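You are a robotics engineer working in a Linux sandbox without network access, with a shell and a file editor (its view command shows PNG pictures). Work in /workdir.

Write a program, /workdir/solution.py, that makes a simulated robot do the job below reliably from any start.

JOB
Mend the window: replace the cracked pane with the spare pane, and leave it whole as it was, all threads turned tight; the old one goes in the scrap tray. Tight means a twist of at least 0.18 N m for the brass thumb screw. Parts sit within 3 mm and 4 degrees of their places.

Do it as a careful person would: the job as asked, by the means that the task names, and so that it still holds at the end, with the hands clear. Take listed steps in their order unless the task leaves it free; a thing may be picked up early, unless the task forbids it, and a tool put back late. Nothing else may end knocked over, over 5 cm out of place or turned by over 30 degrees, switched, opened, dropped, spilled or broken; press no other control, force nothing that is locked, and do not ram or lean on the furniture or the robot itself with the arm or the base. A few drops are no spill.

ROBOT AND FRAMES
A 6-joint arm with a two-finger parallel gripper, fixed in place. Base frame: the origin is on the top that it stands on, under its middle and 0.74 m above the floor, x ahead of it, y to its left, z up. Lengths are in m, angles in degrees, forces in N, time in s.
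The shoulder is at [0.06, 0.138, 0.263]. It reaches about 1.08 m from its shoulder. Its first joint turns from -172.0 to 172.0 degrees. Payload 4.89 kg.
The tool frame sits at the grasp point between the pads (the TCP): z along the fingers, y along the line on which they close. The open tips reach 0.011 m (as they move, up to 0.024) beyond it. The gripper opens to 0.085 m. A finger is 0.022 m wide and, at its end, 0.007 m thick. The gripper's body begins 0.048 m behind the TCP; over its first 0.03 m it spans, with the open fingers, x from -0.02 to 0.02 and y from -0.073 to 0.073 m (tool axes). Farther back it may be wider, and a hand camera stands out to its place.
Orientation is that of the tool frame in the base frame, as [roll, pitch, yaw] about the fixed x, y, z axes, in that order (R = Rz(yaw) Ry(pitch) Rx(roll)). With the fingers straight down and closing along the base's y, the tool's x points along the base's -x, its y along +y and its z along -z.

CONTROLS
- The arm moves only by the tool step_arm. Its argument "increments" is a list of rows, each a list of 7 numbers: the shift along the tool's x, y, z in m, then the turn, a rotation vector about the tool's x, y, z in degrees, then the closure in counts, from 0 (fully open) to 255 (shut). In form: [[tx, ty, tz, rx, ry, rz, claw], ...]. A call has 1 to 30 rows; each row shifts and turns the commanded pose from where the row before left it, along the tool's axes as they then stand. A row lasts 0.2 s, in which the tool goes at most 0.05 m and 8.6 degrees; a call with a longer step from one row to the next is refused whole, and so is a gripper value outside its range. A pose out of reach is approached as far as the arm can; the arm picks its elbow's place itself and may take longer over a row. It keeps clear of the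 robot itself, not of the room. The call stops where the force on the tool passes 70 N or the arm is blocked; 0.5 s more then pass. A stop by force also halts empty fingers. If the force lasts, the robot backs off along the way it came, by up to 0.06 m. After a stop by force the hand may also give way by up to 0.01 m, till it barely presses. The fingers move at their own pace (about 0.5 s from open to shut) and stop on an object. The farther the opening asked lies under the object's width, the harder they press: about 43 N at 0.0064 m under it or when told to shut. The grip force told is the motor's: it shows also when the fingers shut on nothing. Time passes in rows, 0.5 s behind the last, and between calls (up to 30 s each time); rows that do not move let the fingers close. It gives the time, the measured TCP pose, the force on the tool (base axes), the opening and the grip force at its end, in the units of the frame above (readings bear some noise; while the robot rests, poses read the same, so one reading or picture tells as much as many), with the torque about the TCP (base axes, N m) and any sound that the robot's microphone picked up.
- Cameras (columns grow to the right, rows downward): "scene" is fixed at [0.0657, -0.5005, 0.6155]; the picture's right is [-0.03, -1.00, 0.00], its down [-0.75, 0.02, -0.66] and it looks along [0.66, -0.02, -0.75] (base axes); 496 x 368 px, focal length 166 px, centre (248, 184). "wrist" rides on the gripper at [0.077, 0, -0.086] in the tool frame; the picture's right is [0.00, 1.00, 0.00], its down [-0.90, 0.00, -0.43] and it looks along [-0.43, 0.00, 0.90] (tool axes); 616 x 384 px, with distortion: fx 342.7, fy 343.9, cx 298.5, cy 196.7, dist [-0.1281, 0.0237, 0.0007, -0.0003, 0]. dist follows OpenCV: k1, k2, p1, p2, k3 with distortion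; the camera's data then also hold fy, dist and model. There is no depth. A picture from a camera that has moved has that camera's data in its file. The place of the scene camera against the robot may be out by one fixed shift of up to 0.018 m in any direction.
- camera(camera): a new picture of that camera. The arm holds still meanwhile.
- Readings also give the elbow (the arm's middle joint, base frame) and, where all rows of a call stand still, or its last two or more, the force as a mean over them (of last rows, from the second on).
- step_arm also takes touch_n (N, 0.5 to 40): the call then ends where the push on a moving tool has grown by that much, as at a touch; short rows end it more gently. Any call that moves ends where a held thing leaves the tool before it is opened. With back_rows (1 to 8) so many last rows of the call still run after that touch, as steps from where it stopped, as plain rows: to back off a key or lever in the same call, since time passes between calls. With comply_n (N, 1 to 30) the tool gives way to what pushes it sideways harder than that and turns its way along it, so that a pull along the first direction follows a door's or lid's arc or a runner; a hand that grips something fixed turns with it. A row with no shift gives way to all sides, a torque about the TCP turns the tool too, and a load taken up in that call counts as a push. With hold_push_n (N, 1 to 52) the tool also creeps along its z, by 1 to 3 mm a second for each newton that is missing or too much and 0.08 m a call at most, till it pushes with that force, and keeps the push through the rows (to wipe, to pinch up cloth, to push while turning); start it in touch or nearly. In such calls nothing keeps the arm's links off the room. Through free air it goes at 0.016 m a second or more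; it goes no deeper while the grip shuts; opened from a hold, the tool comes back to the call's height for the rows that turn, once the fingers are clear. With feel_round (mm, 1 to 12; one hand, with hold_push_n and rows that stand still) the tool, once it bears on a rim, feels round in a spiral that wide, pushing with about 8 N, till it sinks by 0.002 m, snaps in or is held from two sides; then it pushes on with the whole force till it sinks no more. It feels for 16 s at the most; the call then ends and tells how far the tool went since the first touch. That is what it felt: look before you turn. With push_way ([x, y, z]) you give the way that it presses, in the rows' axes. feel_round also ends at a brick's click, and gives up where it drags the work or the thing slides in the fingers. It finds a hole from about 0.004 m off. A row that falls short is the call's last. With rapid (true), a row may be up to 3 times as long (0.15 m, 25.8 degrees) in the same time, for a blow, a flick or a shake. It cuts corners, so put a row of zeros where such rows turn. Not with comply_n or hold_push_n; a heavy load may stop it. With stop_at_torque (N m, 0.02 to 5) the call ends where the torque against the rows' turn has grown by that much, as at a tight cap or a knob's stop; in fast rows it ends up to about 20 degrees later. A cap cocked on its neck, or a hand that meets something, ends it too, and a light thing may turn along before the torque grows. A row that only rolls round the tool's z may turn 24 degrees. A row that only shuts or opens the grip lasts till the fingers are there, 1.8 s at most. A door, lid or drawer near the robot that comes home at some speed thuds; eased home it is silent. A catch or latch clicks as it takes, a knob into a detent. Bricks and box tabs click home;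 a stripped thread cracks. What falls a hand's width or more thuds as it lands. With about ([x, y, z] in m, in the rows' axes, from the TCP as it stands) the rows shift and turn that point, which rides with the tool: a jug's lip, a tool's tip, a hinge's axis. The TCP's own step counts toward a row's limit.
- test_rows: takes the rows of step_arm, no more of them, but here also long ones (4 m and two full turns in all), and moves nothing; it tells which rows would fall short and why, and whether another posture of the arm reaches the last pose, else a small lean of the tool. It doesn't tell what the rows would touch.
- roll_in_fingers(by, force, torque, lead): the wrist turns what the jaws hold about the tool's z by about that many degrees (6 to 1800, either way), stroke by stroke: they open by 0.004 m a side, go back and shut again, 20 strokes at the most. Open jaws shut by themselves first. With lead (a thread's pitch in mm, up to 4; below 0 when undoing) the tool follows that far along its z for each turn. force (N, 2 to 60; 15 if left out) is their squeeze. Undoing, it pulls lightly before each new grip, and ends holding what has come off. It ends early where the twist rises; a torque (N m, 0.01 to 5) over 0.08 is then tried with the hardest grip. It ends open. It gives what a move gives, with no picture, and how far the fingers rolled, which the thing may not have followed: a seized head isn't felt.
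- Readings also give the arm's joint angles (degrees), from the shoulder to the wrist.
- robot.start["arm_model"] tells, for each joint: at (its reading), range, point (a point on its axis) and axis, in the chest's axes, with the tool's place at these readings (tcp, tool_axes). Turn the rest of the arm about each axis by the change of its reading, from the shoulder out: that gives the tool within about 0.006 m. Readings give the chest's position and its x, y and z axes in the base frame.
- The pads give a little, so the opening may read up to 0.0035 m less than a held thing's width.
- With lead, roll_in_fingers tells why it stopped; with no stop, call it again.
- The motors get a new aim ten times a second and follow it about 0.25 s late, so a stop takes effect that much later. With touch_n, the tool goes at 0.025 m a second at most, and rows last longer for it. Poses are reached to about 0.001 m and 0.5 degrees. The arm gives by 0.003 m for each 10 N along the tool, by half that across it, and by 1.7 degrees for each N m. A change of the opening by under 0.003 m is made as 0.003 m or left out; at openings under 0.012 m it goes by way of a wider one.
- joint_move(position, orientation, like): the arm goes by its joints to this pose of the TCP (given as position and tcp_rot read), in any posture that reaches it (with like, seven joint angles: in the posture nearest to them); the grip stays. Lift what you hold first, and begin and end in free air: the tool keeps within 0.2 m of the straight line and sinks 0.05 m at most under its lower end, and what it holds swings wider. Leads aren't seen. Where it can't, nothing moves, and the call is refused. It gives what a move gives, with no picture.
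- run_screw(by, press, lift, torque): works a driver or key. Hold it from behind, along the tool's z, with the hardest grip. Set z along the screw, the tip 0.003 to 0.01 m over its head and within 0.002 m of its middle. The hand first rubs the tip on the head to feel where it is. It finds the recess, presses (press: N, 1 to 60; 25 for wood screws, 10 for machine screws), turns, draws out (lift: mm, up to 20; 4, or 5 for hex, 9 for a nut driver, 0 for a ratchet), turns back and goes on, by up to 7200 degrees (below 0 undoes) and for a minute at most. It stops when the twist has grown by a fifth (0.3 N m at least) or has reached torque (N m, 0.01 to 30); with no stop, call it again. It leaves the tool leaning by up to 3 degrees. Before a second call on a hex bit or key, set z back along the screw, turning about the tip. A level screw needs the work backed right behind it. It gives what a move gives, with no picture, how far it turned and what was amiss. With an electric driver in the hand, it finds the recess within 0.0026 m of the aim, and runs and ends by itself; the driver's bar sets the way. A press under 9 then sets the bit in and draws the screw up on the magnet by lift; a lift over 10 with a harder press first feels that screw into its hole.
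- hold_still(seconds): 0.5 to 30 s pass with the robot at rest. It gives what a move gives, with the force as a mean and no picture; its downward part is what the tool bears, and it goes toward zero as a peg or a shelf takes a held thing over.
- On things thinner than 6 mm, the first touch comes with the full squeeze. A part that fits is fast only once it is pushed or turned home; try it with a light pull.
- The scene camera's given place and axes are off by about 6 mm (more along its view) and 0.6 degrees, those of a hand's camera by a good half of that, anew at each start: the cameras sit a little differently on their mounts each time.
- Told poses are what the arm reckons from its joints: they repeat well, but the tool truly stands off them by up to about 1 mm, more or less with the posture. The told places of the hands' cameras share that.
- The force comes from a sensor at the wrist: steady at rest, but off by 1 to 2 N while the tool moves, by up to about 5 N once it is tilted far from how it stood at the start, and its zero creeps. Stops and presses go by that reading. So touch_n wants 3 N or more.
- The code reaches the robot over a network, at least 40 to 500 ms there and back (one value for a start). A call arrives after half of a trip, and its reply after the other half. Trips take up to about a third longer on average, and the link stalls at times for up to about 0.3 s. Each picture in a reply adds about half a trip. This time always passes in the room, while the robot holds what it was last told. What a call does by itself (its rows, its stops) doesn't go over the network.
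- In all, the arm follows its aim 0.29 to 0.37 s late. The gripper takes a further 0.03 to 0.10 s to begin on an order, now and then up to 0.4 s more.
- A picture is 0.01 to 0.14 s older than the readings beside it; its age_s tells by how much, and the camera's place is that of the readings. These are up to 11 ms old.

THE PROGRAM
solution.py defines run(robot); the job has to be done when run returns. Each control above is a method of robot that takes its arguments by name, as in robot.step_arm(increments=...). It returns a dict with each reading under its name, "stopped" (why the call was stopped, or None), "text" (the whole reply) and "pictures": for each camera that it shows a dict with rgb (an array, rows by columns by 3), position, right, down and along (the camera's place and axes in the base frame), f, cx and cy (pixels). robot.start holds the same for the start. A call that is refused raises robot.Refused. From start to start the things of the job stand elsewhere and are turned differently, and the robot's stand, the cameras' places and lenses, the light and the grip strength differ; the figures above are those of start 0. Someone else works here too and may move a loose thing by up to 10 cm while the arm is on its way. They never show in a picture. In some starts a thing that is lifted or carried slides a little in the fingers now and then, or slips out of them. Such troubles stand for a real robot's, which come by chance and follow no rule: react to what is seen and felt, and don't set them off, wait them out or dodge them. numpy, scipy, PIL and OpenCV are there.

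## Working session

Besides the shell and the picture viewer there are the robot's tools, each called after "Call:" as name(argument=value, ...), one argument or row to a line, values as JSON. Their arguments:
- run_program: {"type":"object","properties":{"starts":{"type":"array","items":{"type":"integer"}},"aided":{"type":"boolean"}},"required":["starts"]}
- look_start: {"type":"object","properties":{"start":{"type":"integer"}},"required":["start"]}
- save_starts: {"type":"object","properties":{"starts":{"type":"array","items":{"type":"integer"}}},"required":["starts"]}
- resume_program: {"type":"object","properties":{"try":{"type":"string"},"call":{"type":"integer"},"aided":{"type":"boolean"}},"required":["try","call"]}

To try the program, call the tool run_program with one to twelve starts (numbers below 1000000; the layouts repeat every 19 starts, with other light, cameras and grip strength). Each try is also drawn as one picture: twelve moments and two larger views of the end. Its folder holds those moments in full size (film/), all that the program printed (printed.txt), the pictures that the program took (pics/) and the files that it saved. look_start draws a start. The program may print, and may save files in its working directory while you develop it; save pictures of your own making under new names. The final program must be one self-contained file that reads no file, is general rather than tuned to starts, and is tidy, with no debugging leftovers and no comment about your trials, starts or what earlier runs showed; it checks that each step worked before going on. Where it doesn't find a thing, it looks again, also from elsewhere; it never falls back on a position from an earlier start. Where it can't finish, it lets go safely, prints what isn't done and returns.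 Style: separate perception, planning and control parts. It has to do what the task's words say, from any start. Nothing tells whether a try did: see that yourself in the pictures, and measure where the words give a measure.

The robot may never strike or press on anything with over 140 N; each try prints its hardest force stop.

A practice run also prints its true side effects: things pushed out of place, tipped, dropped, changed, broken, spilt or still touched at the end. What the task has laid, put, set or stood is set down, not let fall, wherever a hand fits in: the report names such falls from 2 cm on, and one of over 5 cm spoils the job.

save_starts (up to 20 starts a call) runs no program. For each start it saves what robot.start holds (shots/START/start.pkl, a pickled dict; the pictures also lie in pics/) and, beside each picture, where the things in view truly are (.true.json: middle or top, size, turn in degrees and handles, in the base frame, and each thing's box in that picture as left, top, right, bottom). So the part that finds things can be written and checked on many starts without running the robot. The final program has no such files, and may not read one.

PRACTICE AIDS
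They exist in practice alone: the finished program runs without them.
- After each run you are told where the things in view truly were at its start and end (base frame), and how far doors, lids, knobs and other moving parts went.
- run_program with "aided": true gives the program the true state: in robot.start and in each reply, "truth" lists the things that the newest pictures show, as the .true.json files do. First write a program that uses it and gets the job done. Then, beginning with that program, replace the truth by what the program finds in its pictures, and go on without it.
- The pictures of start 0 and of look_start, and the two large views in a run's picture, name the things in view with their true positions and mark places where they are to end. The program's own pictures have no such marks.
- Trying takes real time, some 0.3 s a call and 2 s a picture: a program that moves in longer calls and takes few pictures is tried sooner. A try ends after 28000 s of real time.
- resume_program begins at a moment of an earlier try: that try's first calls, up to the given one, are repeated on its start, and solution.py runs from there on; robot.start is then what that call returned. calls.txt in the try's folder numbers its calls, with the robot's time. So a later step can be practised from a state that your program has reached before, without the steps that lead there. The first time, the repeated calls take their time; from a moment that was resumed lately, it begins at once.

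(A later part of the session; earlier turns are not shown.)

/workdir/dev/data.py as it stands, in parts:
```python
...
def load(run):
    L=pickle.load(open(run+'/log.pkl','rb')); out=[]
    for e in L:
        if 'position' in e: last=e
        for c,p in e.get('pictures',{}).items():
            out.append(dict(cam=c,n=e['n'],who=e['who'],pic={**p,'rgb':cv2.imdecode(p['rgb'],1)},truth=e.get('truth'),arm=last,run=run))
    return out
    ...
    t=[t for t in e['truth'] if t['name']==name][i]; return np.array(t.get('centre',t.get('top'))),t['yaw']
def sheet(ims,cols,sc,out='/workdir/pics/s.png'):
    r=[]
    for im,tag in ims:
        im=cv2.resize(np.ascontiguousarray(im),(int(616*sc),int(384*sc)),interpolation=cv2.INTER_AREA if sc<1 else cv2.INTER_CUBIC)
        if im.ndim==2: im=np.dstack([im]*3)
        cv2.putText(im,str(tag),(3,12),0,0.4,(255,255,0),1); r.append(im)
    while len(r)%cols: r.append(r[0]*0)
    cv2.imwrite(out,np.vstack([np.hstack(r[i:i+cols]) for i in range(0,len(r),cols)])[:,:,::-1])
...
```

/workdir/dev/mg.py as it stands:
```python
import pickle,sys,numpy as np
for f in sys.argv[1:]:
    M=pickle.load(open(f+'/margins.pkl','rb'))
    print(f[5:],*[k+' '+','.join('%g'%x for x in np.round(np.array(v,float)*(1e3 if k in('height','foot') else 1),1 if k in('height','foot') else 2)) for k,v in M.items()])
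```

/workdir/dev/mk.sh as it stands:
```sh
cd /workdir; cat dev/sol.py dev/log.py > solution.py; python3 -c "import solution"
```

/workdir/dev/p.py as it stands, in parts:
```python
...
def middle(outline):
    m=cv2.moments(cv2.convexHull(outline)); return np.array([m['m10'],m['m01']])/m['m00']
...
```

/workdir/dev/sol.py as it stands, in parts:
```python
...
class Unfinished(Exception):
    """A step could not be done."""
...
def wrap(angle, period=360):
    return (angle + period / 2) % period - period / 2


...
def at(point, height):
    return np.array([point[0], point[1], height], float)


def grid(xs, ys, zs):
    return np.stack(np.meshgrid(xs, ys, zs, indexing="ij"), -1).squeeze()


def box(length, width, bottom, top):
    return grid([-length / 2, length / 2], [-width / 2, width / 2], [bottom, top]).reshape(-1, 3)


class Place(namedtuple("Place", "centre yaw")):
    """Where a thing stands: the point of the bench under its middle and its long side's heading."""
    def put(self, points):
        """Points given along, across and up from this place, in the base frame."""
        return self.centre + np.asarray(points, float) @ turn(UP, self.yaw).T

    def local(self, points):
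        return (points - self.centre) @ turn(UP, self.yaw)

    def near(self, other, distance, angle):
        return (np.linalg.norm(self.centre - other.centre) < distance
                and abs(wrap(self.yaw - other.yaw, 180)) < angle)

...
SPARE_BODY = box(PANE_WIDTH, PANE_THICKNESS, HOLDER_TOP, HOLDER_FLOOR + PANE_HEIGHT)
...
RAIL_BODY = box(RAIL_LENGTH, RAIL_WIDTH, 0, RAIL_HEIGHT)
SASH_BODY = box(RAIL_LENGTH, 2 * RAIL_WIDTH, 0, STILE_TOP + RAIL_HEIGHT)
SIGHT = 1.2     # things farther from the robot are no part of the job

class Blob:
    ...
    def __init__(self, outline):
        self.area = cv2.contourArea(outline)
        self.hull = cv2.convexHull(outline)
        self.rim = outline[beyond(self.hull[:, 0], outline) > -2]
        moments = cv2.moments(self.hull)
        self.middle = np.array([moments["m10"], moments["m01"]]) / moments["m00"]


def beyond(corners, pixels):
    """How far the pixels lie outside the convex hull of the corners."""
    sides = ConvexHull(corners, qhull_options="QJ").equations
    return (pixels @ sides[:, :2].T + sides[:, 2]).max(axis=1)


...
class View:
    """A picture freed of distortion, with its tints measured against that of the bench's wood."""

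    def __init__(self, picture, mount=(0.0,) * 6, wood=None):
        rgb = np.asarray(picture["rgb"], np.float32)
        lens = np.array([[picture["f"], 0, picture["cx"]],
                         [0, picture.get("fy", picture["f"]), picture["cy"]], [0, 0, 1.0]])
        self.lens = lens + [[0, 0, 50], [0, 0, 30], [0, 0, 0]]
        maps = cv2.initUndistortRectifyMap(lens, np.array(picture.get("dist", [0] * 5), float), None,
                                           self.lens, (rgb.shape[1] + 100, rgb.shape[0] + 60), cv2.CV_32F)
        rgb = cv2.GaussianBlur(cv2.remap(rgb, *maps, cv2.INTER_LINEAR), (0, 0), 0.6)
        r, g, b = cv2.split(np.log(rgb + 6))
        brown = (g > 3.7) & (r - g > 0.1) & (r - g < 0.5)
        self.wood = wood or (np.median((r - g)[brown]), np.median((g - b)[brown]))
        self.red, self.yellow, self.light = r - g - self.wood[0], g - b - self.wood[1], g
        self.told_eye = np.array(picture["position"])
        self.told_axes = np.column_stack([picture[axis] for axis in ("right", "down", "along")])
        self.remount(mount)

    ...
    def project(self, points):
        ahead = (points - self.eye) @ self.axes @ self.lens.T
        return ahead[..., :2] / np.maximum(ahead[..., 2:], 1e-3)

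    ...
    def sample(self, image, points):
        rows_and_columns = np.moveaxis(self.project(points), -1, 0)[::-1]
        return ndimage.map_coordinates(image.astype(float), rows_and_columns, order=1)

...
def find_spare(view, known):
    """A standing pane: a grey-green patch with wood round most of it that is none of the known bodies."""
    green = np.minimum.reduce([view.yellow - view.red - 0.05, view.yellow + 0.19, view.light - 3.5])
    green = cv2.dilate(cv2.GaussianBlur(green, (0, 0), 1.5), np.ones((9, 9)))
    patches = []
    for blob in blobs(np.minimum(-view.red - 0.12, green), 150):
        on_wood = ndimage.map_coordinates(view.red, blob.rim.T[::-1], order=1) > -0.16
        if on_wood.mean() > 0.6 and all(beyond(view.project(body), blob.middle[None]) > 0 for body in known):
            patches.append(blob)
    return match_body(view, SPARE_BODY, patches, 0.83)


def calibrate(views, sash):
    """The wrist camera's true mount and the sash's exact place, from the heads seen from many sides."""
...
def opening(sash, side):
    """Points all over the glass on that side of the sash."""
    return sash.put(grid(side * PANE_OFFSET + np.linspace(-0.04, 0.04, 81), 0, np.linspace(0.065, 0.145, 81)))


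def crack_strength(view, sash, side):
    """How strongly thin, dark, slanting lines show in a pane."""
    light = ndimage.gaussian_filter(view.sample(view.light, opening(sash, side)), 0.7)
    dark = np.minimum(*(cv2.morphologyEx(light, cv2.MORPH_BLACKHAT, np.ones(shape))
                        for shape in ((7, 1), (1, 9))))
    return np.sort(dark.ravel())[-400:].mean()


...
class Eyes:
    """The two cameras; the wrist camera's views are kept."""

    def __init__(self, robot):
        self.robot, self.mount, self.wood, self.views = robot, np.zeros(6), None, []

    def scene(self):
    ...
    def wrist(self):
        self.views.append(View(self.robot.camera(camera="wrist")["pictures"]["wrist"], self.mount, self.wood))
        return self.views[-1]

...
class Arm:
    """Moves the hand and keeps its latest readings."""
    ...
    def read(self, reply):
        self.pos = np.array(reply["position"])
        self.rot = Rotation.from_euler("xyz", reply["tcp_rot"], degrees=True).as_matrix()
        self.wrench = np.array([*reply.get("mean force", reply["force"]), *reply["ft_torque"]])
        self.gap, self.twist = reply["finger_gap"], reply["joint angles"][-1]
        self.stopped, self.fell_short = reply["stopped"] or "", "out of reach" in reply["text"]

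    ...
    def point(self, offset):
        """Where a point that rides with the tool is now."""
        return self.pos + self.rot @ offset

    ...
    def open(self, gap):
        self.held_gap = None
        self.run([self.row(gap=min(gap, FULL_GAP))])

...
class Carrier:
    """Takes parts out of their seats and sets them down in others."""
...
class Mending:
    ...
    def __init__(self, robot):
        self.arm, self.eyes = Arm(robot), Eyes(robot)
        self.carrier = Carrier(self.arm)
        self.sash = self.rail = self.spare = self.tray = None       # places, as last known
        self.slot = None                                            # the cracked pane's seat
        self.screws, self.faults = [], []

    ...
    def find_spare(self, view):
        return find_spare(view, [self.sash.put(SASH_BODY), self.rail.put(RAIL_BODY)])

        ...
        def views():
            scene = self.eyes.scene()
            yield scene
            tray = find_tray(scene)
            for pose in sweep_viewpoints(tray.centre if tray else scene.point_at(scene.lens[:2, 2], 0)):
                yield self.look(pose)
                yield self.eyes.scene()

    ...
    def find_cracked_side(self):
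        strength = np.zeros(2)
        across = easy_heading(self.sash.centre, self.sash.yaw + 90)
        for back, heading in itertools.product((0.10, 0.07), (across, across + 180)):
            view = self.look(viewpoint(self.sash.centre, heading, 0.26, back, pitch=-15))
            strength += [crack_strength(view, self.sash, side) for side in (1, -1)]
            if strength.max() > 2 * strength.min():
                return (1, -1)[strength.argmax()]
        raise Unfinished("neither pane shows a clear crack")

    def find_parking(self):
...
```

Call:
run_program(
  starts=[101,102,103,104,105,106,107,108,109,110,111,116],
  aided=true,
)

```text
start 101: the program ran to its end; ended at 921 s after 375 calls; force stops 0; side effects: none; picture: runs/020_start101/film.png
truly, at the start (base frame, m): glass pane middle [0.11, 0.63, 0.103], turned -90.0 degrees; spare pane middle [0.274, 0.258, 0.076], turned -107.0 degrees; sash head rail middle [0.11, 0.57, 0.177], turned -90.0 degrees; brass thumb screw middle [0.11, 0.699, 0.185], turned -90.0 degrees; brass thumb screw middle [0.11, 0.441, 0.185], turned -90.0 degrees; cracked pane middle [0.11, 0.51, 0.103], turned -90.0 degrees; tray top [0.13, 0.88, 0.004], turned -90.0 degrees; screw block middle [0.05, 0.28, 0.016], turned -90.0 degrees
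truly, at the end (base frame, m): glass pane middle [0.11, 0.63, 0.103], turned -90.0 degrees; spare pane middle [0.11, 0.51, 0.103], turned -90.0 degrees; sash head rail middle [0.11, 0.57, 0.177], turned -90.0 degrees; brass thumb screw middle [0.11, 0.699, 0.184], turned 137.0 degrees; brass thumb screw middle [0.11, 0.441, 0.184], turned 147.0 degrees; cracked pane middle [0.133, 0.915, 0.006], turned 180.0 degrees; tray top [0.13, 0.882, 0.004], turned -90.0 degrees; scrap tray middle [0.13, 0.882, 0.018], turned -90.0 degrees
The window is mended.

start 102: the program ran to its end; ended at 819 s after 371 calls; force stops 0; side effects: none; picture: runs/020_start102/film.png
truly, at the start (base frame, m): glass pane middle [0.288, -0.63, 0.103], turned 90.0 degrees; spare pane middle [0.122, -0.3, 0.076], turned 55.0 degrees; sash head rail middle [0.288, -0.57, 0.177], turned 90.0 degrees; brass thumb screw middle [0.288, -0.699, 0.184], turned 90.0 degrees; brass thumb screw middle [0.288, -0.441, 0.184], turned 90.0 degrees; cracked pane middle [0.288, -0.51, 0.103], turned 90.0 degrees; tray top [0.268, -0.88, 0.004], turned 90.0 degrees; screw block middle [0.348, -0.28, 0.016], turned 90.0 degrees
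truly, at the end (base frame, m): glass pane middle [0.288, -0.63, 0.103], turned 90.0 degrees; spare pane middle [0.288, -0.51, 0.103], turned 90.0 degrees; sash head rail middle [0.288, -0.57, 0.177], turned 90.0 degrees; brass thumb screw middle [0.288, -0.699, 0.184], turned -30.0 degrees; brass thumb screw middle [0.288, -0.441, 0.184], turned -44.0 degrees; cracked pane middle [0.265, -0.914, 0.006], turned 180.0 degrees; tray top [0.268, -0.881, 0.004], turned 90.0 degrees; screw block middle [0.348, -0.28, 0.016], turned 90.0 degrees; pane holder middle [0.122, -0.3, 0.02], turned 55.0 degrees
The window is mended.

start 103: the program ran to its end; ended at 969 s after 363 calls; force stops 0; side effects: none; picture: runs/020_start103/film.png
truly, at the start (base frame, m): glass pane middle [0.289, -0.579, 0.103], turned 90.0 degrees; spare pane middle [0.249, -0.252, 0.076], turned 98.0 degrees; sash head rail middle [0.289, -0.519, 0.177], turned 90.0 degrees; brass thumb screw middle [0.289, -0.648, 0.184], turned 90.0 degrees; brass thumb screw middle [0.289, -0.39, 0.184], turned 90.0 degrees; cracked pane middle [0.289, -0.459, 0.103], turned 90.0 degrees; tray top [0.269, -0.829, 0.004], turned 90.0 degrees
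truly, at the end (base frame, m): glass pane middle [0.289, -0.579, 0.103], turned 90.0 degrees; spare pane middle [0.289, -0.459, 0.103], turned 90.0 degrees; sash head rail middle [0.289, -0.519, 0.177], turned 90.0 degrees; brass thumb screw middle [0.289, -0.648, 0.184], turned -27.0 degrees; brass thumb screw middle [0.289, -0.39, 0.184], turned -42.0 degrees; cracked pane middle [0.268, -0.864, 0.006], turned -180.0 degrees; tray top [0.269, -0.831, 0.004], turned 90.0 degrees; pane holder middle [0.25, -0.251, 0.02], turned 98.0 degrees; screw block middle [0.349, -0.229, 0.016], turned 90.0 degrees
The window is mended.

start 104: the program ran to its end; ended at 877 s after 352 calls; force stops 0; side effects: none; picture: runs/020_start104/film.png
truly, at the start (base frame, m): glass pane middle [0.29, -0.63, 0.103], turned 90.0 degrees; spare pane middle [0.103, -0.343, 0.076], turned 98.0 degrees; sash head rail middle [0.29, -0.57, 0.177], turned 90.0 degrees; brass thumb screw middle [0.29, -0.699, 0.184], turned 90.0 degrees; brass thumb screw middle [0.29, -0.441, 0.184], turned 90.0 degrees; cracked pane middle [0.29, -0.51, 0.103], turned 90.0 degrees; tray top [0.27, -0.88, 0.004], turned 90.0 degrees; pane holder middle [0.101, -0.343, 0.02], turned 98.0 degrees; screw block middle [0.35, -0.28, 0.016], turned 90.0 degrees
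truly, at the end (base frame, m): glass pane middle [0.29, -0.63, 0.103], turned 90.0 degrees; spare pane middle [0.29, -0.509, 0.103], turned 90.0 degrees; sash head rail middle [0.29, -0.57, 0.177], turned 90.0 degrees; brass thumb screw middle [0.29, -0.699, 0.184], turned -32.0 degrees; brass thumb screw middle [0.29, -0.441, 0.184], turned -44.0 degrees; cracked pane middle [0.268, -0.914, 0.006], turned 180.0 degrees; tray top [0.27, -0.882, 0.004], turned 90.0 degrees; screw block middle [0.35, -0.28, 0.016], turned 90.0 degrees; pane holder middle [0.103, -0.343, 0.02], turned 98.0 degrees
The window is mended.

start 105: the program ran to its end; ended at 895 s after 360 calls; force stops 0; side effects: none; picture: runs/020_start105/film.png
truly, at the start (base frame, m): glass pane middle [0.24, -0.58, 0.103], turned 90.0 degrees; spare pane middle [0.143, -0.31, 0.076], turned 94.0 degrees; sash head rail middle [0.24, -0.52, 0.177], turned 90.0 degrees; brass thumb screw middle [0.24, -0.649, 0.185], turned 90.0 degrees; brass thumb screw middle [0.24, -0.391, 0.185], turned 90.0 degrees; cracked pane middle [0.24, -0.46, 0.103], turned 90.0 degrees; tray top [0.22, -0.83, 0.004], turned 90.0 degrees
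truly, at the end (base frame, m): glass pane middle [0.24, -0.58, 0.103], turned 90.0 degrees; spare pane middle [0.24, -0.46, 0.103], turned 90.0 degrees; sash head rail middle [0.24, -0.52, 0.177], turned 90.0 degrees; brass thumb screw middle [0.24, -0.649, 0.185], turned -36.0 degrees; brass thumb screw middle [0.24, -0.391, 0.185], turned -28.0 degrees; cracked pane middle [0.219, -0.864, 0.006], turned 180.0 degrees; tray top [0.22, -0.832, 0.004], turned 90.0 degrees; scrap tray middle [0.22, -0.832, 0.018], turned 90.0 degrees
The window is mended.

start 106: the program ran to its end; ended at 793 s after 364 calls; force stops 0; side effects: none; picture: runs/020_start106/film.png
truly, at the start (base frame, m): glass pane middle [0.289, -0.629, 0.103], turned 90.0 degrees; spare pane middle [0.183, -0.275, 0.076], turned 110.0 degrees; sash head rail middle [0.289, -0.569, 0.177], turned 90.0 degrees; brass thumb screw middle [0.289, -0.698, 0.184], turned 90.0 degrees; brass thumb screw middle [0.289, -0.44, 0.184], turned 90.0 degrees; cracked pane middle [0.289, -0.509, 0.103], turned 90.0 degrees; tray top [0.269, -0.879, 0.004], turned 90.0 degrees
truly, at the end (base frame, m): glass pane middle [0.289, -0.629, 0.103], turned 90.0 degrees; spare pane middle [0.289, -0.509, 0.103], turned 90.0 degrees; sash head rail middle [0.289, -0.569, 0.177], turned 90.0 degrees; brass thumb screw middle [0.289, -0.698, 0.184], turned -45.0 degrees; brass thumb screw middle [0.289, -0.44, 0.184], turned -49.0 degrees; cracked pane middle [0.266, -0.914, 0.006], turned 180.0 degrees; tray top [0.269, -0.882, 0.004], turned 90.0 degrees; screw block middle [0.349, -0.279, 0.016], turned 90.0 degrees; pane holder middle [0.184, -0.275, 0.02], turned 110.0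 degrees
The window is mended.

start 107: the program ran to its end; ended at 867 s after 355 calls; force stops 0; side effects: none; picture: runs/020_start107/film.png
truly, at the start (base frame, m): glass pane middle [0.453, 0.085, 0.103], turned -135.0 degrees; spare pane middle [0.312, -0.285, 0.076], turned -150.0 degrees; sash head rail middle [0.41, 0.042, 0.177], turned -135.0 degrees; brass thumb screw middle [0.501, 0.134, 0.185], turned -135.0 degrees; brass thumb screw middle [0.319, -0.049, 0.185], turned -135.0 degrees; cracked pane middle [0.368, 0.0, 0.103], turned -135.0 degrees; tray top [0.643, 0.247, 0.004], turned -135.0 degrees; window sash leaflet middle [0.757, 0.05, 0.133], turned -132.0 degrees
truly, at the end (base frame, m): glass pane middle [0.453, 0.085, 0.103], turned -135.0 degrees; spare pane middle [0.367, -0.001, 0.103], turned -135.0 degrees; sash head rail middle [0.41, 0.042, 0.177], turned -135.0 degrees; brass thumb screw middle [0.501, 0.134, 0.184], turned 101.0 degrees; brass thumb screw middle [0.319, -0.049, 0.184], turned 109.0 degrees; cracked pane middle [0.669, 0.271, 0.006], turned 135.0 degrees; tray top [0.645, 0.249, 0.004], turned -135.0 degrees; window sash leaflet middle [0.757, 0.05, 0.133], turned -132.0 degrees; scrap tray middle [0.645, 0.249, 0.018], turned -135.0 degrees
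The window is mended.

start 108: the program ran to its end; ended at 782 s after 352 calls; force stops 0; side effects: none; picture: runs/020_start108/film.png
truly, at the start (base frame, m): glass pane middle [0.34, -0.58, 0.103], turned 90.0 degrees; spare pane middle [0.16, -0.343, 0.076], turned 128.0 degrees; sash head rail middle [0.34, -0.52, 0.177], turned 90.0 degrees; brass thumb screw middle [0.34, -0.649, 0.185], turned 90.0 degrees; brass thumb screw middle [0.34, -0.391, 0.185], turned 90.0 degrees; cracked pane middle [0.34, -0.46, 0.103], turned 90.0 degrees; tray top [0.32, -0.83, 0.004], turned 90.0 degrees; pane holder middle [0.158, -0.344, 0.02], turned 128.0 degrees
truly, at the end (base frame, m): glass pane middle [0.34, -0.58, 0.103], turned 90.0 degrees; spare pane middle [0.34, -0.46, 0.103], turned 90.0 degrees; sash head rail middle [0.34, -0.52, 0.177], turned 90.0 degrees; brass thumb screw middle [0.34, -0.649, 0.185], turned -37.0 degrees; brass thumb screw middle [0.34, -0.391, 0.185], turned -29.0 degrees; cracked pane middle [0.319, -0.864, 0.006], turned 180.0 degrees; tray top [0.32, -0.832, 0.004], turned 90.0 degrees; scrap tray middle [0.32, -0.832, 0.018], turned 90.0 degrees
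The window is mended.

start 109: the program ran to its end; ended at 835 s after 356 calls; force stops 0; side effects: none; picture: runs/020_start109/film.png
truly, at the start (base frame, m): glass pane middle [0.289, -0.629, 0.103], turned 90.0 degrees; spare pane middle [0.114, -0.33, 0.076], turned 58.0 degrees; sash head rail middle [0.289, -0.569, 0.177], turned 90.0 degrees; brass thumb screw middle [0.289, -0.698, 0.184], turned 90.0 degrees; brass thumb screw middle [0.289, -0.44, 0.184], turned 90.0 degrees; cracked pane middle [0.289, -0.509, 0.103], turned 90.0 degrees; tray top [0.269, -0.879, 0.004], turned 90.0 degrees
truly, at the end (base frame, m): glass pane middle [0.289, -0.629, 0.103], turned 90.0 degrees; spare pane middle [0.289, -0.51, 0.103], turned 90.0 degrees; sash head rail middle [0.289, -0.57, 0.177], turned 90.0 degrees; brass thumb screw middle [0.289, -0.698, 0.184], turned -43.0 degrees; brass thumb screw middle [0.289, -0.44, 0.184], turned -42.0 degrees; cracked pane middle [0.27, -0.914, 0.006], turned -180.0 degrees; tray top [0.269, -0.881, 0.004], turned 90.0 degrees; screw block middle [0.349, -0.279, 0.016], turned 90.0 degrees; pane holder middle [0.114, -0.33, 0.02], turned 58.0 degrees
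The window is mended.

start 110: the program ran to its end; ended at 782 s after 356 calls; force stops 0; side effects: none; picture: runs/020_start110/film.png
truly, at the start (base frame, m): glass pane middle [0.34, -0.58, 0.103], turned 90.0 degrees; spare pane middle [0.27, -0.237, 0.076], turned 108.0 degrees; sash head rail middle [0.34, -0.52, 0.177], turned 90.0 degrees; brass thumb screw middle [0.34, -0.649, 0.185], turned 90.0 degrees; brass thumb screw middle [0.34, -0.391, 0.185], turned 90.0 degrees; cracked pane middle [0.34, -0.46, 0.103], turned 90.0 degrees; tray top [0.32, -0.83, 0.004], turned 90.0 degrees; screw block middle [0.4, -0.23, 0.016], turned 90.0 degrees; pane holder middle [0.269, -0.238, 0.02], turned 108.0 degrees
truly, at the end (base frame, m): glass pane middle [0.34, -0.58, 0.103], turned 90.0 degrees; spare pane middle [0.34, -0.46, 0.103], turned 90.0 degrees; sash head rail middle [0.34, -0.521, 0.177], turned 90.0 degrees; brass thumb screw middle [0.34, -0.649, 0.185], turned -41.0 degrees; brass thumb screw middle [0.34, -0.391, 0.185], turned -25.0 degrees; cracked pane middle [0.32, -0.864, 0.006], turned 180.0 degrees; tray top [0.32, -0.831, 0.004], turned 90.0 degrees; scrap tray middle [0.32, -0.831, 0.018], turned 90.0 degrees
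The window is mended.

start 111: the program ran to its end; ended at 890 s after 353 calls; force stops 0; side effects: none; picture: runs/020_start111/film.png
truly, at the start (base frame, m): glass pane middle [0.288, -0.63, 0.103], turned 90.0 degrees; spare pane middle [0.183, -0.288, 0.076], turned 73.0 degrees; sash head rail middle [0.288, -0.57, 0.177], turned 90.0 degrees; brass thumb screw middle [0.288, -0.699, 0.184], turned 90.0 degrees; brass thumb screw middle [0.288, -0.441, 0.184], turned 90.0 degrees; cracked pane middle [0.288, -0.51, 0.103], turned 90.0 degrees; tray top [0.268, -0.88, 0.004], turned 90.0 degrees; screw block middle [0.348, -0.28, 0.016], turned 90.0 degrees
truly, at the end (base frame, m): glass pane middle [0.288, -0.63, 0.103], turned 90.0 degrees; spare pane middle [0.288, -0.51, 0.103], turned 90.0 degrees; sash head rail middle [0.288, -0.57, 0.177], turned 90.0 degrees; brass thumb screw middle [0.288, -0.699, 0.184], turned -28.0 degrees; brass thumb screw middle [0.288, -0.441, 0.184], turned -42.0 degrees; cracked pane middle [0.269, -0.914, 0.006], turned -180.0 degrees; tray top [0.268, -0.882, 0.004], turned 90.0 degrees; screw block middle [0.348, -0.28, 0.016], turned 90.0 degrees; pane holder middle [0.184, -0.288, 0.02], turned 73.0 degrees
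The window is mended.

start 116: the program ran to its end; ended at 824 s after 357 calls; force stops 0; side effects: none; picture: runs/020_start116/film.png
truly, at the start (base frame, m): glass pane middle [0.523, 0.156, 0.103], turned -135.0 degrees; spare pane middle [0.443, -0.2, 0.076], turned -147.0 degrees; sash head rail middle [0.481, 0.113, 0.177], turned -135.0 degrees; brass thumb screw middle [0.572, 0.204, 0.185], turned -135.0 degrees; brass thumb screw middle [0.39, 0.022, 0.185], turned -135.0 degrees; cracked pane middle [0.438, 0.071, 0.103], turned -135.0 degrees; tray top [0.714, 0.318, 0.004], turned -135.0 degrees
truly, at the end (base frame, m): glass pane middle [0.523, 0.156, 0.103], turned -135.0 degrees; spare pane middle [0.438, 0.071, 0.103], turned -135.0 degrees; sash head rail middle [0.48, 0.113, 0.177], turned -135.0 degrees; brass thumb screw middle [0.572, 0.204, 0.184], turned 96.0 degrees; brass thumb screw middle [0.39, 0.022, 0.184], turned 94.0 degrees; cracked pane middle [0.74, 0.341, 0.006], turned 135.0 degrees; tray top [0.715, 0.319, 0.004], turned -135.0 degrees; screw block middle [0.233, -0.049, 0.016], turned -135.0 degrees; pane holder middle [0.442, -0.199, 0.02], turned -147.0 degrees
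The window is mended.
```

```bash
cd /workdir && python3 dev/st.py runs/020_* | sed 's/ tw .*//' | cut -c1-190; python3 dev/mg.py runs/020_*
```

```text
== runs/020_start101 calls 376 t 920.4 grip 40.3 dabs pane 3 rail 3 slides 5 out 4 undo 14 start 4 seek 0 meas 10 takes 5 maxF 11
   131 remove_rail>persist>attempt>set_down>feel_into>come_over>travel>follow ['stopped in row 2: the held thing left the tool; the commanded pose is now the measured one']
== runs/020_start102 calls 372 t 819.1 grip 32.5 dabs pane 3 rail 3 slides 5 out 4 undo 14 start 4 seek 0 meas 10 takes 5 maxF 12
== runs/020_start103 calls 364 t 969.2 grip 32.4 dabs pane 3 rail 3 slides 5 out 4 undo 14 start 4 seek 1 meas 11 takes 4 maxF 11
== runs/020_start104 calls 353 t 876.7 grip 41.3 dabs pane 3 rail 3 slides 5 out 4 undo 14 start 4 seek 0 meas 8 takes 4 maxF 12
== runs/020_start105 calls 361 t 895.3 grip 35.6 dabs pane 3 rail 3 slides 5 out 4 undo 14 start 4 seek 0 meas 10 takes 4 maxF 11
== runs/020_start106 calls 365 t 792.9 grip 35.2 dabs pane 4 rail 3 slides 5 out 4 undo 14 start 4 seek 0 meas 8 takes 4 maxF 10
== runs/020_start107 calls 356 t 866.4 grip 32.4 dabs pane 3 rail 3 slides 5 out 4 undo 14 start 4 seek 0 meas 8 takes 4 maxF 14
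== runs/020_start108 calls 353 t 782.0 grip 38.5 dabs pane 3 rail 3 slides 5 out 4 undo 14 start 4 seek 0 meas 8 takes 4 maxF 10
== runs/020_start109 calls 357 t 835.0 grip 38.4 dabs pane 3 rail 3 slides 5 out 4 undo 14 start 4 seek 0 meas 8 takes 4 maxF 10
== runs/020_start110 calls 357 t 782.0 grip 29.5 dabs pane 3 rail 3 slides 5 out 4 undo 14 start 4 seek 0 meas 8 takes 4 maxF 12
== runs/020_start111 calls 354 t 890.0 grip 38.4 dabs pane 3 rail 3 slides 5 out 4 undo 14 start 4 seek 0 meas 8 takes 4 maxF 10
== runs/020_start116 calls 358 t 823.8 grip 28.3 dabs pane 3 rail 3 slides 5 out 4 undo 14 start 4 seek 0 meas 8 takes 4 maxF 14
020_start101 cal 1 crack 0.1,0.01 park 12,12 tray 0.98,0.98 wood 0 lies 0.48 spare 0.93,0.93 foot 0.6 height 0.3,0.4,0.4,0.4,0.3 twist 0.3,0.35
020_start102 cal 1 crack 0.01,0.08 park 10 tray 0.98,0.98 wood 0 lies 0.5 spare 0.91,0.89 foot 0.4 height 1.1,1.1,1.3,1.2,0.8 twist 0.3,0.32
020_start103 cal 1 crack 0.02,0.06 park 6 tray 0.98,0.98 wood 0 lies 0.48 spare 0,0,0.9,0.95,0.87 foot 0.4 height 0.5,0.8,0.4,0.9,0.5 twist 0.31,0.35
020_start104 cal 1 crack 0.02,0.08 park 6 tray 0.98,0.98 wood 0 lies 0.48 spare 0.89,0.93 foot 0.4 height 0.1,0.4,0.1,0.5,0.2 twist 0.3,0.32
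020_start105 cal 1 crack 0.08,0.01 park 9 tray 0.98,0.98 wood 0 lies 0.49 spare 0,0.93,0,0.95 foot 0.6 height 0.2,0.3,0.3,0.2,0.2 twist 0.32,0.32
020_start106 cal 1 crack 0.02,0.08 park 7 tray 0.98,0.98 wood 0 lies 0.51 spare 0.9,0.92 foot 0.4 height -0.6,-0.6,-0.5,-0.6,-0.5 twist 0.34,0.27
020_start107 cal 1 crack 0.05,0.01 park 5 tray 0.99,0.99 wood 0 lies 0.48 spare 0.87,0.92 foot 0.2 height -0.3,0,-0.2,-0.1,0 twist 0.32,0.31
020_start108 cal 1 crack 0.07,0.03 park 6 tray 0.98,0.98 wood 0 lies 0.49 spare 0.88,0.95 foot 0 height 0.3,0.6,0.5,0.6,0.7 twist 0.35,0.33
020_start109 cal 1 crack 0.01,0.07 park 10 tray 0.98,0.98 wood 0 lies 0.48 spare 0.93,0.88 foot 0.4 height 0.3,0.5,0.4,0.7,0.5 twist 0.32,0.35
020_start110 cal 1 crack 0.08,0.01 park 9 tray 0.98,0.98 wood 0 lies 0.49 spare 0.91,0.92 foot 0.4 height 0,0,0,0.2,0.1 twist 0.33,0.32
020_start111 cal 1 crack 0.01,0.06 park 9 tray 0.98,0.98 wood 0 lies 0.48 spare 0.92,0.88 foot 0.4 height -0.4,-0.3,-0.2,-0.3,-0.3 twist 0.3,0.31
020_start116 cal 1 crack 0.02,0.1 park 10 tray 0.98,0.98 wood 0 lies 0.48 spare 0.88,0.93 foot 0.8 height 0.1,-0.1,0.1,0,0.2 twist 0.34,0.33
```

```bash
cd /workdir && cat > dev/sp.py <<'EOF'
# collects the close looks at the spare, with truth and calibration
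import pickle,sys,glob,os,numpy as np,cv2
sys.path.insert(0,'/workdir/dev')
from sol import *
C='/workdir/dev/sp.pkl'
D=pickle.load(open(C,'rb')) if os.path.exists(C) else {}
def pic(e): 
    p=e['pictures']['wrist']; return {**p,'rgb':cv2.imdecode(p['rgb'],1)}
if __name__=='__main__':
  for f in sys.argv[1:]:
    if f in D: continue
    L=pickle.load(open(f+'/log.pkl','rb'))
    T={t['name']:t for t in L[0]['truth']}
    P=lambda n: (at(T[n]['centre'],0),T[n]['yaw'])
    E=[e for e in L if e['call']=='camera' and 'wrist' in e['pictures']]
    V=[View(pic(e)) for e in E if 'find_sash' in e['who']][-9:]
    m,_=calibrate(V,Place(*P('sash head rail'))); w=tuple(np.median([v.wood for v in V],0))
    D[f]=dict(m=m,w=w,sash=P('sash head rail'),spare=P('spare pane'),cracked=P('cracked pane'),
        looks=[e for e in E if e['who'].startswith('fit_spare') and 'measure' in e['who']],crack=[e for e in E if 'find_cracked' in e['who']])
  pickle.dump(D,open(C,'wb'))
EOF
time python3 dev/sp.py runs/016_* runs/017_* runs/020_*
cat > dev/sp2.py <<'EOF'
from sp import *
miss=[]; errs=[]
for f,d in D.items():
    sash,spare=Place(*d['sash']),Place(*d['spare']); rail=Place(sash.put([0,-.14,0]),sash.yaw)
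    for e in d['looks']:
        v=View(pic(e),d['m'],d['w']); s=find_spare(v,[sash.put(SASH_BODY),rail.put(RAIL_BODY)])
        if s is None:
            face=spare.put(grid(np.linspace(-.04,.04,9),0,np.linspace(.06,.13,8)))
            print(f,e['n'],[np.percentile(v.sample(i,face),[10,50,90]).round(2).tolist() for i in (v.red,v.yellow,v.light)])
            miss.append((v,e,spare))
        else: errs.append([*spare.local(s.centre)[:2]*1e3,wrap(s.yaw-spare.yaw,180)])
print(len(errs),'hits',np.std(errs,0).round(2),np.abs(errs).max(0).round(2),len(miss),'misses')
T=[]
for v,e,spare in miss[:12]:
    T.append(cv2.resize(pic(e)['rgb'][...,::-1],(462,288),interpolation=cv2.INTER_AREA))
while len(T)%3: T.append(T[0]*0)
if T: cv2.imwrite('/workdir/pics/s.png',np.vstack([np.hstack(T[i:i+3]) for i in range(0,len(T),3)]))
EOF
cd dev && python3 sp2.py
```

```text
runs/016_start10 174 [[-0.19, -0.17, -0.16], [-0.05, -0.04, -0.03], [4.08, 4.12, 4.15]]
runs/016_start10 180 [[-0.2, -0.18, -0.17], [-0.06, -0.05, -0.04], [4.14, 4.2, 4.26]]
runs/020_start103 171 [[-0.32, 0.0, 0.0], [-0.15, 0.0, 0.0], [0.0, 0.0, 4.63]]
runs/020_start103 174 [[0.0, 0.0, 0.0], [0.0, 0.0, 0.0], [0.0, 0.0, 0.0]]
runs/020_start105 171 [[-0.22, -0.2, -0.19], [-0.09, -0.08, -0.06], [4.1, 4.12, 4.15]]
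runs/020_start105 177 [[-0.23, -0.21, -0.2], [-0.09, -0.08, -0.07], [4.05, 4.07, 4.12]]
72 hits [0.63 0.74 0.32] [2.34 2.42 0.88] 6 misses
real	0m18.794s
user	0m25.645s
sys	0m0.549s
```

View /workdir/pics/s.png

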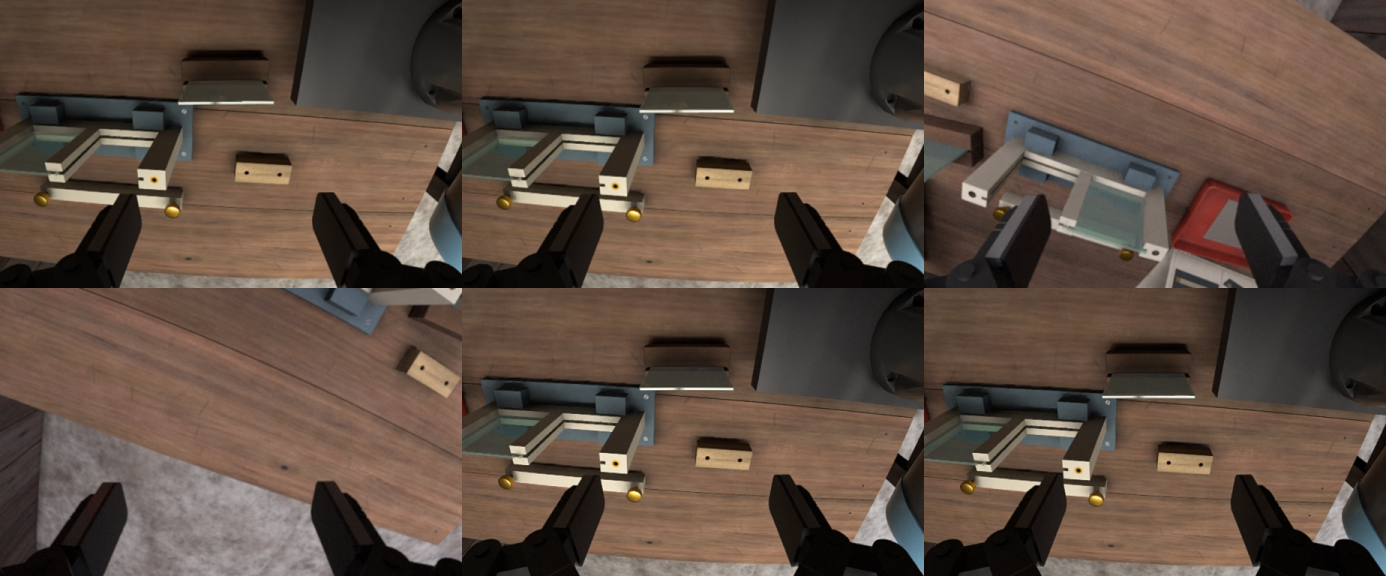

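```bash
cd /workdir/dev && cat > sp3.py <<'EOF'
from sp import *
f='runs/020_start103'; d=D[f]; sash=Place(*d['sash'])
L=pickle.load(open('/workdir/'+f+'/log.pkl','rb'))
E=[e for e in L if e['call']=='camera' and 'wrist' in e['pictures'] and e['who'].startswith('survey')]
T=[]
for e in E[::-1]:
    v=View(pic(e),d['m'],d['w']); s=find_spare(v,[sash.put(SASH_BODY),sash.put(RAIL_BODY)])
    print(e['n'],s and (sash.local(s.centre).round(3),round(s.yaw)))
    if s and not s.near(Place(*d['spare']),.03,20):
        g=np.exp(v.light); im=np.dstack([g/np.exp(v.yellow+v.wood[1]),g,g*np.exp(v.red+v.wood[0])]).clip(0,255).astype(np.uint8)
        cv2.polylines(im,[cv2.convexHull(v.project(s.put(SPARE_BODY)).astype(np.int32))],True,(0,0,255)); T.append(im)
rows=[]
R=[]
for f,d in D.items():
    sash=Place(*d['sash']); side=int(np.sign(sash.local(d['cracked'][0])[0]))
    for e in d['crack']:
        v=View(pic(e),d['m'],d['w']); a,b=crack_strength(v,sash,side),crack_strength(v,sash,-side)
        R.append((a/b,f[5:],a,b,np.vstack([v.sample(v.light,opening(sash,k)).T[::-1] for k in (side,-side)])))
R.sort(key=lambda r:r[0]); print([(round(r[0],1),r[1],round(r[2],3),round(r[3],3)) for r in R[:8]],len(R),len(D))
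strip=np.hstack([np.clip(128+500*(r[4]-np.median(r[4])),0,255) for r in R[:6]]).astype(np.uint8)
strip=cv2.cvtColor(cv2.resize(strip,(716,239)),cv2.COLOR_GRAY2BGR)
cv2.imwrite('/workdir/pics/s.png',np.vstack(T[:1]+[strip]))
EOF
python3 sp3.py | sed 's/np.float64//g'
```

```text
23 None
21 None
19 (array([-0.036, -0.192,  0.   ]), 113)
17 (array([0.268, 0.04 , 0.   ]), 98)
15 None
13 None
11 None
9 None
6 None
3 (array([0.268, 0.039, 0.   ]), 98)
[((2.6), '016_start9', (0.056), (0.022)), ((2.7), '020_start108', (0.075), (0.028)), ((3.1), '020_start104', (0.076), (0.024)), ((3.2), '017_start3', (0.06), (0.019)), ((3.5), '017_start22', (0.082), (0.023)), ((3.7), '017_start24', (0.092), (0.025)), ((3.7), '016_start13', (0.057), (0.016)), ((3.7), '020_start103', (0.062), (0.017))] 36 36
```

View /workdir/pics/s.png

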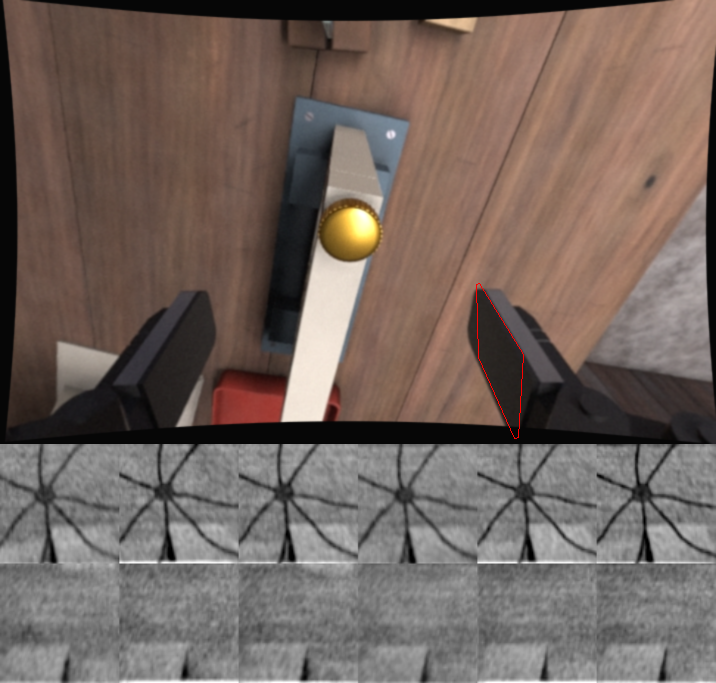

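```bash
cd /workdir && python3 - <<'EOF'
s=open('dev/sol.py').read()
def rep(a,b,n=1):
    global s
    assert s.count(a)==n,(s.count(a),a)
    s=s.replace(a,b)
rep('''SIGHT = 1.2 ''','''OPEN_FINGERS = [box(0.024, 0.020, -0.030, 0.012) + [0, side * 0.05, 0] for side in (1, -1)]     # in tool axes
SIGHT = 1.2 ''')
rep('''    def __init__(self, picture, mount=(0.0,) * 6, wood=None):
        rgb =''','''    def __init__(self, picture, mount=(0.0,) * 6, wood=None, fingers=()):
        self.fingers = fingers
        rgb =''')
rep('''        if on_wood.mean() > 0.6 and all(beyond(view.project(body), blob.middle[None]) > 0 for body in known):
            patches.append(blob)''','''        outside = [beyond(view.project(body), blob.middle[None]) > 0 for body in (*known, *view.fingers)]
        if on_wood.mean() > 0.6 and all(outside):
            patches.append(blob)''')
rep('''    def __init__(self, robot):
        self.robot, self.mount, self.wood, self.views = robot, np.zeros(6), None, []
''','''    def __init__(self, robot, arm):
        self.robot, self.arm = robot, arm
        self.mount, self.wood, self.views = np.zeros(6), None, []
''')
rep('''        self.views.append(View(self.robot.camera(camera="wrist")["pictures"]["wrist"], self.mount, self.wood))
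''','''        picture = self.robot.camera(camera="wrist")["pictures"]["wrist"]
        self.views.append(View(picture, self.mount, self.wood, [self.arm.point(body) for body in OPEN_FINGERS]))
''')
rep('''        """Where a point that rides with the tool is now."""
        return self.pos + self.rot @ offset''','''        """Where a point (or several) that rides with the tool is now."""
        return self.pos + offset @ self.rot.T''')
rep('''        self.arm, self.eyes = Arm(robot), Eyes(robot)
        self.carrier = Carrier(self.arm)''','''        self.arm = Arm(robot)
        self.eyes, self.carrier = Eyes(robot, self.arm), Carrier(self.arm)''')
rep("np.linspace(0.065, 0.145, 81)","np.linspace(0.09, 0.145, 56)")
rep("[-400:]","[-300:]")
rep('''                return (1, -1)[strength.argmax()]
        raise Unfinished("neither pane shows a clear crack")
''','''                break
        if strength.max() < 1.3 * strength.min():
            raise Unfinished("neither pane shows a clear crack")
        return (1, -1)[strength.argmax()]
''')
open('dev/sol.py','w').write(s)
EOF
cd dev; sed -i "s/^def pic(e): /from scipy.spatial.transform import Rotation as _R\ndef pic(e): /" sp.py
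cat > sp4.py <<'EOF'
from sp import *
R=[]
for f,d in D.items():
    sash=Place(*d['sash']); side=int(np.sign(sash.local(d['cracked'][0])[0]))
    for e in d['crack']:
        v=View(pic(e),d['m'],d['w']); a,b=crack_strength(v,sash,side),crack_strength(v,sash,-side); R.append((round(float(a/b),1),f[5:],round(float(a),3),round(float(b),3)))
print(sorted(R)[:6])
T=[]
for f,n in (('runs/016_start10',174),('runs/020_start105',171),('runs/020_start105',177)):
    d=D[f]; e=[e for e in d['looks'] if e['n']==n][0]; view=View(pic(e),d['m'],d['w'])
    g0 = cv2.GaussianBlur(np.minimum.reduce([view.yellow - view.red - 0.05, view.yellow + 0.19, view.light - 3.5]), (0, 0), 1.5)
    green = cv2.dilate(g0, np.ones((9, 9))); m=np.minimum(-view.red - 0.12, green)
    T.append(cv2.resize((np.dstack([-view.red>.12,m>0,g0>0])*255).astype(np.uint8)[80:240,230:470],None,fx=2,fy=2,interpolation=cv2.INTER_NEAREST))
cv2.imwrite('/workdir/pics/s.png',np.hstack(T))
EOF
python3 sp4.py
```

```text
[(2.5, '016_start9', 0.051, 0.02), (2.8, '020_start108', 0.067, 0.024), (2.9, '020_start104', 0.066, 0.023), (3.2, '017_start3', 0.052, 0.016), (3.7, '017_start22', 0.07, 0.019), (3.8, '017_start24', 0.08, 0.021)]
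```

View /workdir/pics/s.png

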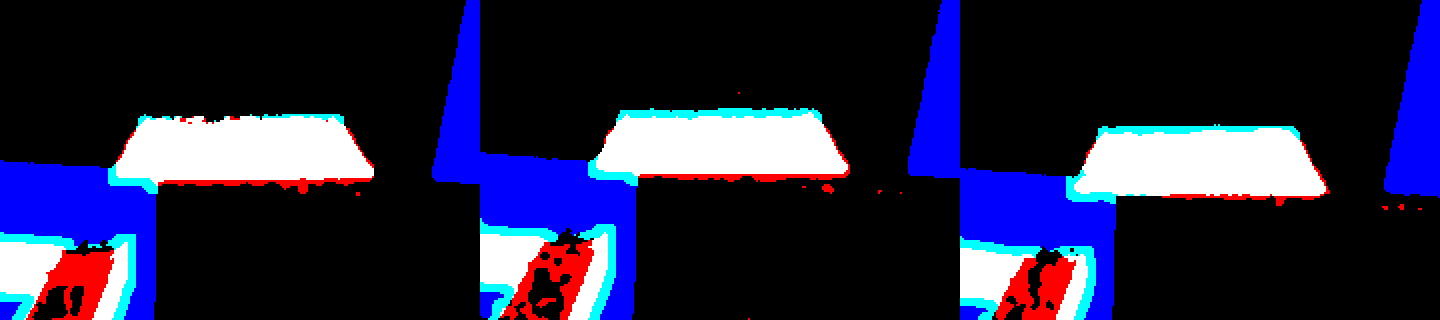

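```bash
cd /workdir/dev && cat > sp5.py <<'EOF'
from sp import *
S=[]
for f,d in D.items():
    sash=Place(*d['sash']); side=int(np.sign(sash.local(d['cracked'][0])[0]))
    for e in d['crack']:
        v=View(pic(e),d['m'],d['w']); S.append([v.sample(v.light,opening(sash,k)) for k in (side,-side)])
for sg in (.7,1.0,1.3,1.7):
  for sh in (((7,1),(1,9)),((11,1),(1,11))):
    for n in (150,300):
        def cs(im):
            l=ndimage.gaussian_filter(im,sg); return np.sort(np.minimum(*(cv2.morphologyEx(l,cv2.MORPH_BLACKHAT,np.ones(s)) for s in sh)).ravel())[-n:].mean()
        print(sg,sh,n,np.sort([cs(a)/cs(b) for a,b in S])[[0,1,2,18]].round(1))
EOF
python3 sp5.py
```

```text
0.7 ((7, 1), (1, 9)) 150 [2.8 3.2 3.3 6.7]
0.7 ((7, 1), (1, 9)) 300 [2.5 2.8 2.9 6.2]
0.7 ((11, 1), (1, 11)) 150 [2.8 3.2 3.2 6.3]
0.7 ((11, 1), (1, 11)) 300 [2.6 3.  3.  5.9]
1.0 ((7, 1), (1, 9)) 150 [2.8 3.3 3.5 7. ]
1.0 ((7, 1), (1, 9)) 300 [2.6 3.  3.1 6.5]
1.0 ((11, 1), (1, 11)) 150 [2.9 3.3 3.5 6.3]
1.0 ((11, 1), (1, 11)) 300 [2.8 3.2 3.3 6.1]
1.3 ((7, 1), (1, 9)) 150 [2.8 3.3 3.6 7.1]
1.3 ((7, 1), (1, 9)) 300 [2.7 3.1 3.3 6.6]
1.3 ((11, 1), (1, 11)) 150 [2.9 3.4 3.8 6.1]
1.3 ((11, 1), (1, 11)) 300 [2.8 3.3 3.6 6. ]
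1.7 ((7, 1), (1, 9)) 150 [2.7 3.1 3.7 6.5]
1.7 ((7, 1), (1, 9)) 300 [2.6 3.  3.4 6.1]
1.7 ((11, 1), (1, 11)) 150 [2.9 3.3 3.7 5.9]
1.7 ((11, 1), (1, 11)) 300 [2.9 3.4 3.7 5.8]
```

```bash
cd /workdir && python3 - <<'EOF'
s=open('dev/sol.py').read()
for a,b in (("opening(sash, side)), 0.7)","opening(sash, side)), 1.2)"),("[-300:]","[-150:]")):
    assert s.count(a)==1 or b in s,a
    s=s.replace(a,b)
open('dev/sol.py','w').write(s)
EOF
cd dev && cat > fp2.py <<'EOF'
# false matches of the spare in all survey views, with the fingers masked
from sp import *
bad=[];few=[]
for f,d in D.items():
    sash=Place(*d['sash']); L=pickle.load(open('/workdir/'+f+'/log.pkl','rb')); n=0
    for e in L:
        if 'position' in e: pos=np.array(e['position']); rot=Rotation.from_euler('xyz',e['tcp_rot'],degrees=True).as_matrix()
        if e['call']=='camera' and 'wrist' in e['pictures'] and e['who'].startswith('survey'):
            s=find_spare(View(pic(e),d['m'],d['w'],[pos+b@rot.T for b in OPEN_FINGERS]),[sash.put(SASH_BODY),sash.put(RAIL_BODY)])
            if s and not s.near(Place(*d['spare']),.03,20): bad.append((f,e['n'],sash.local(s.centre).round(2)))
            elif s: n+=1
    few.append(n)
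print('false',bad,'hits per run',few)
EOF
python3 fp2.py; cd ..; cp dev/sol.py solution.py; python3 -c "import solution"; awk 'length>120' solution.py; grep -n "truth\|open(\"\|pickle\|print" solution.py; grep -n "#" solution.py | grep -v -- "-----"; md5sum solution.py
```

```text
false [] hits per run [3, 3, 1, 4, 3, 3, 2, 3, 2, 2, 4, 2, 2, 3, 3, 2, 1, 1, 2, 3, 2, 3, 1, 3, 3, 3, 2, 2, 2, 1, 4, 3, 3, 2, 3, 1]
1106:        print("Not done:", fault)
1108:        print("The window is mended.")
23:PANE_OFFSET, SCREW_OFFSET = 0.060, 0.129     # from the middle of the sash
24:SILL, STILE_TOP = 0.0395, 0.162              # what a pane and the rail rest on
28:HEAD_MIDDLE, HEAD_CROWN = 0.045, 0.051       # of a tight screw, over the rail's underside
33:TIGHT, WELL_TIGHT = 0.18, 0.30               # N m
117:OPEN_FINGERS = [box(0.024, 0.020, -0.030, 0.012) + [0, side * 0.05, 0] for side in (1, -1)]     # in tool axes
118:SIGHT = 1.2     # things farther from the robot are no part of the job
251:    bridged = cv2.morphologyEx(red, cv2.MORPH_CLOSE, np.ones((1, 25)))      # across a pane in the hand
349:SIDESTEP = 0.135                    # of the tool from the plane in which the arm swings
352:WRIST_TWIST = 160                   # the last joint is used this far either way
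353:CRUISE = 0.34                       # the hand, even with a pane in it, clears the sash at this height
354:CARRY = 0.22                        # the height at which a part's foot is carried
355:SLIDE_ROOM = 0.048                  # kept under a carried part, which may have slid down in the fingers
357:# How a part is handled: its width in the fingers, the TCP's height over its foot, the push that is a touch.
363:# Where a part sits: its place, the height that it rests on, the height from which it is guided down.
366:# How a pane is laid flat: the pose that stands it on its foot, and the poses and openings that follow.
715:        self.foot = self.pitch = None       # the middle of the part's lower edge in the tool frame; the hand's slant
746:            # A rail that has slid down in the fingers is home before the hand has sunk that far.
752:        # A foot that touches higher than anything round the mouth hangs that much lower than was thought.
793:    CLEAR, LIGHT, HARD = 2 * HEAD_RADIUS + 0.010, 2 * HEAD_RADIUS - 0.004, 0.0      # openings
887:        self.sash = self.rail = self.spare = self.tray = None       # places, as last known
888:        self.slot = None                                            # the cracked pane's seat
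933:        if not seen.near(self.rail, 0.002, 1.5):      # within that, loose heads tell less than is known already
1043:            return self.pane_excess() < -0.005      # it has slipped away, and its slot is free
1059:                return self.pane_excess() > -0.005      # it may have slipped into the grooves
1098:        except Exception as trouble:        # whatever ends the job, the hand still has to let go safely
6b3fdd9dddc5bfa670d99bb8806cc99c  solution.py
```

```bash
cd /workdir && cmp dev/sol.py solution.py && md5sum solution.py && ls runs | tail -3
```

```text
6b3fdd9dddc5bfa670d99bb8806cc99c  solution.py
020_start110
020_start111
020_start116
```

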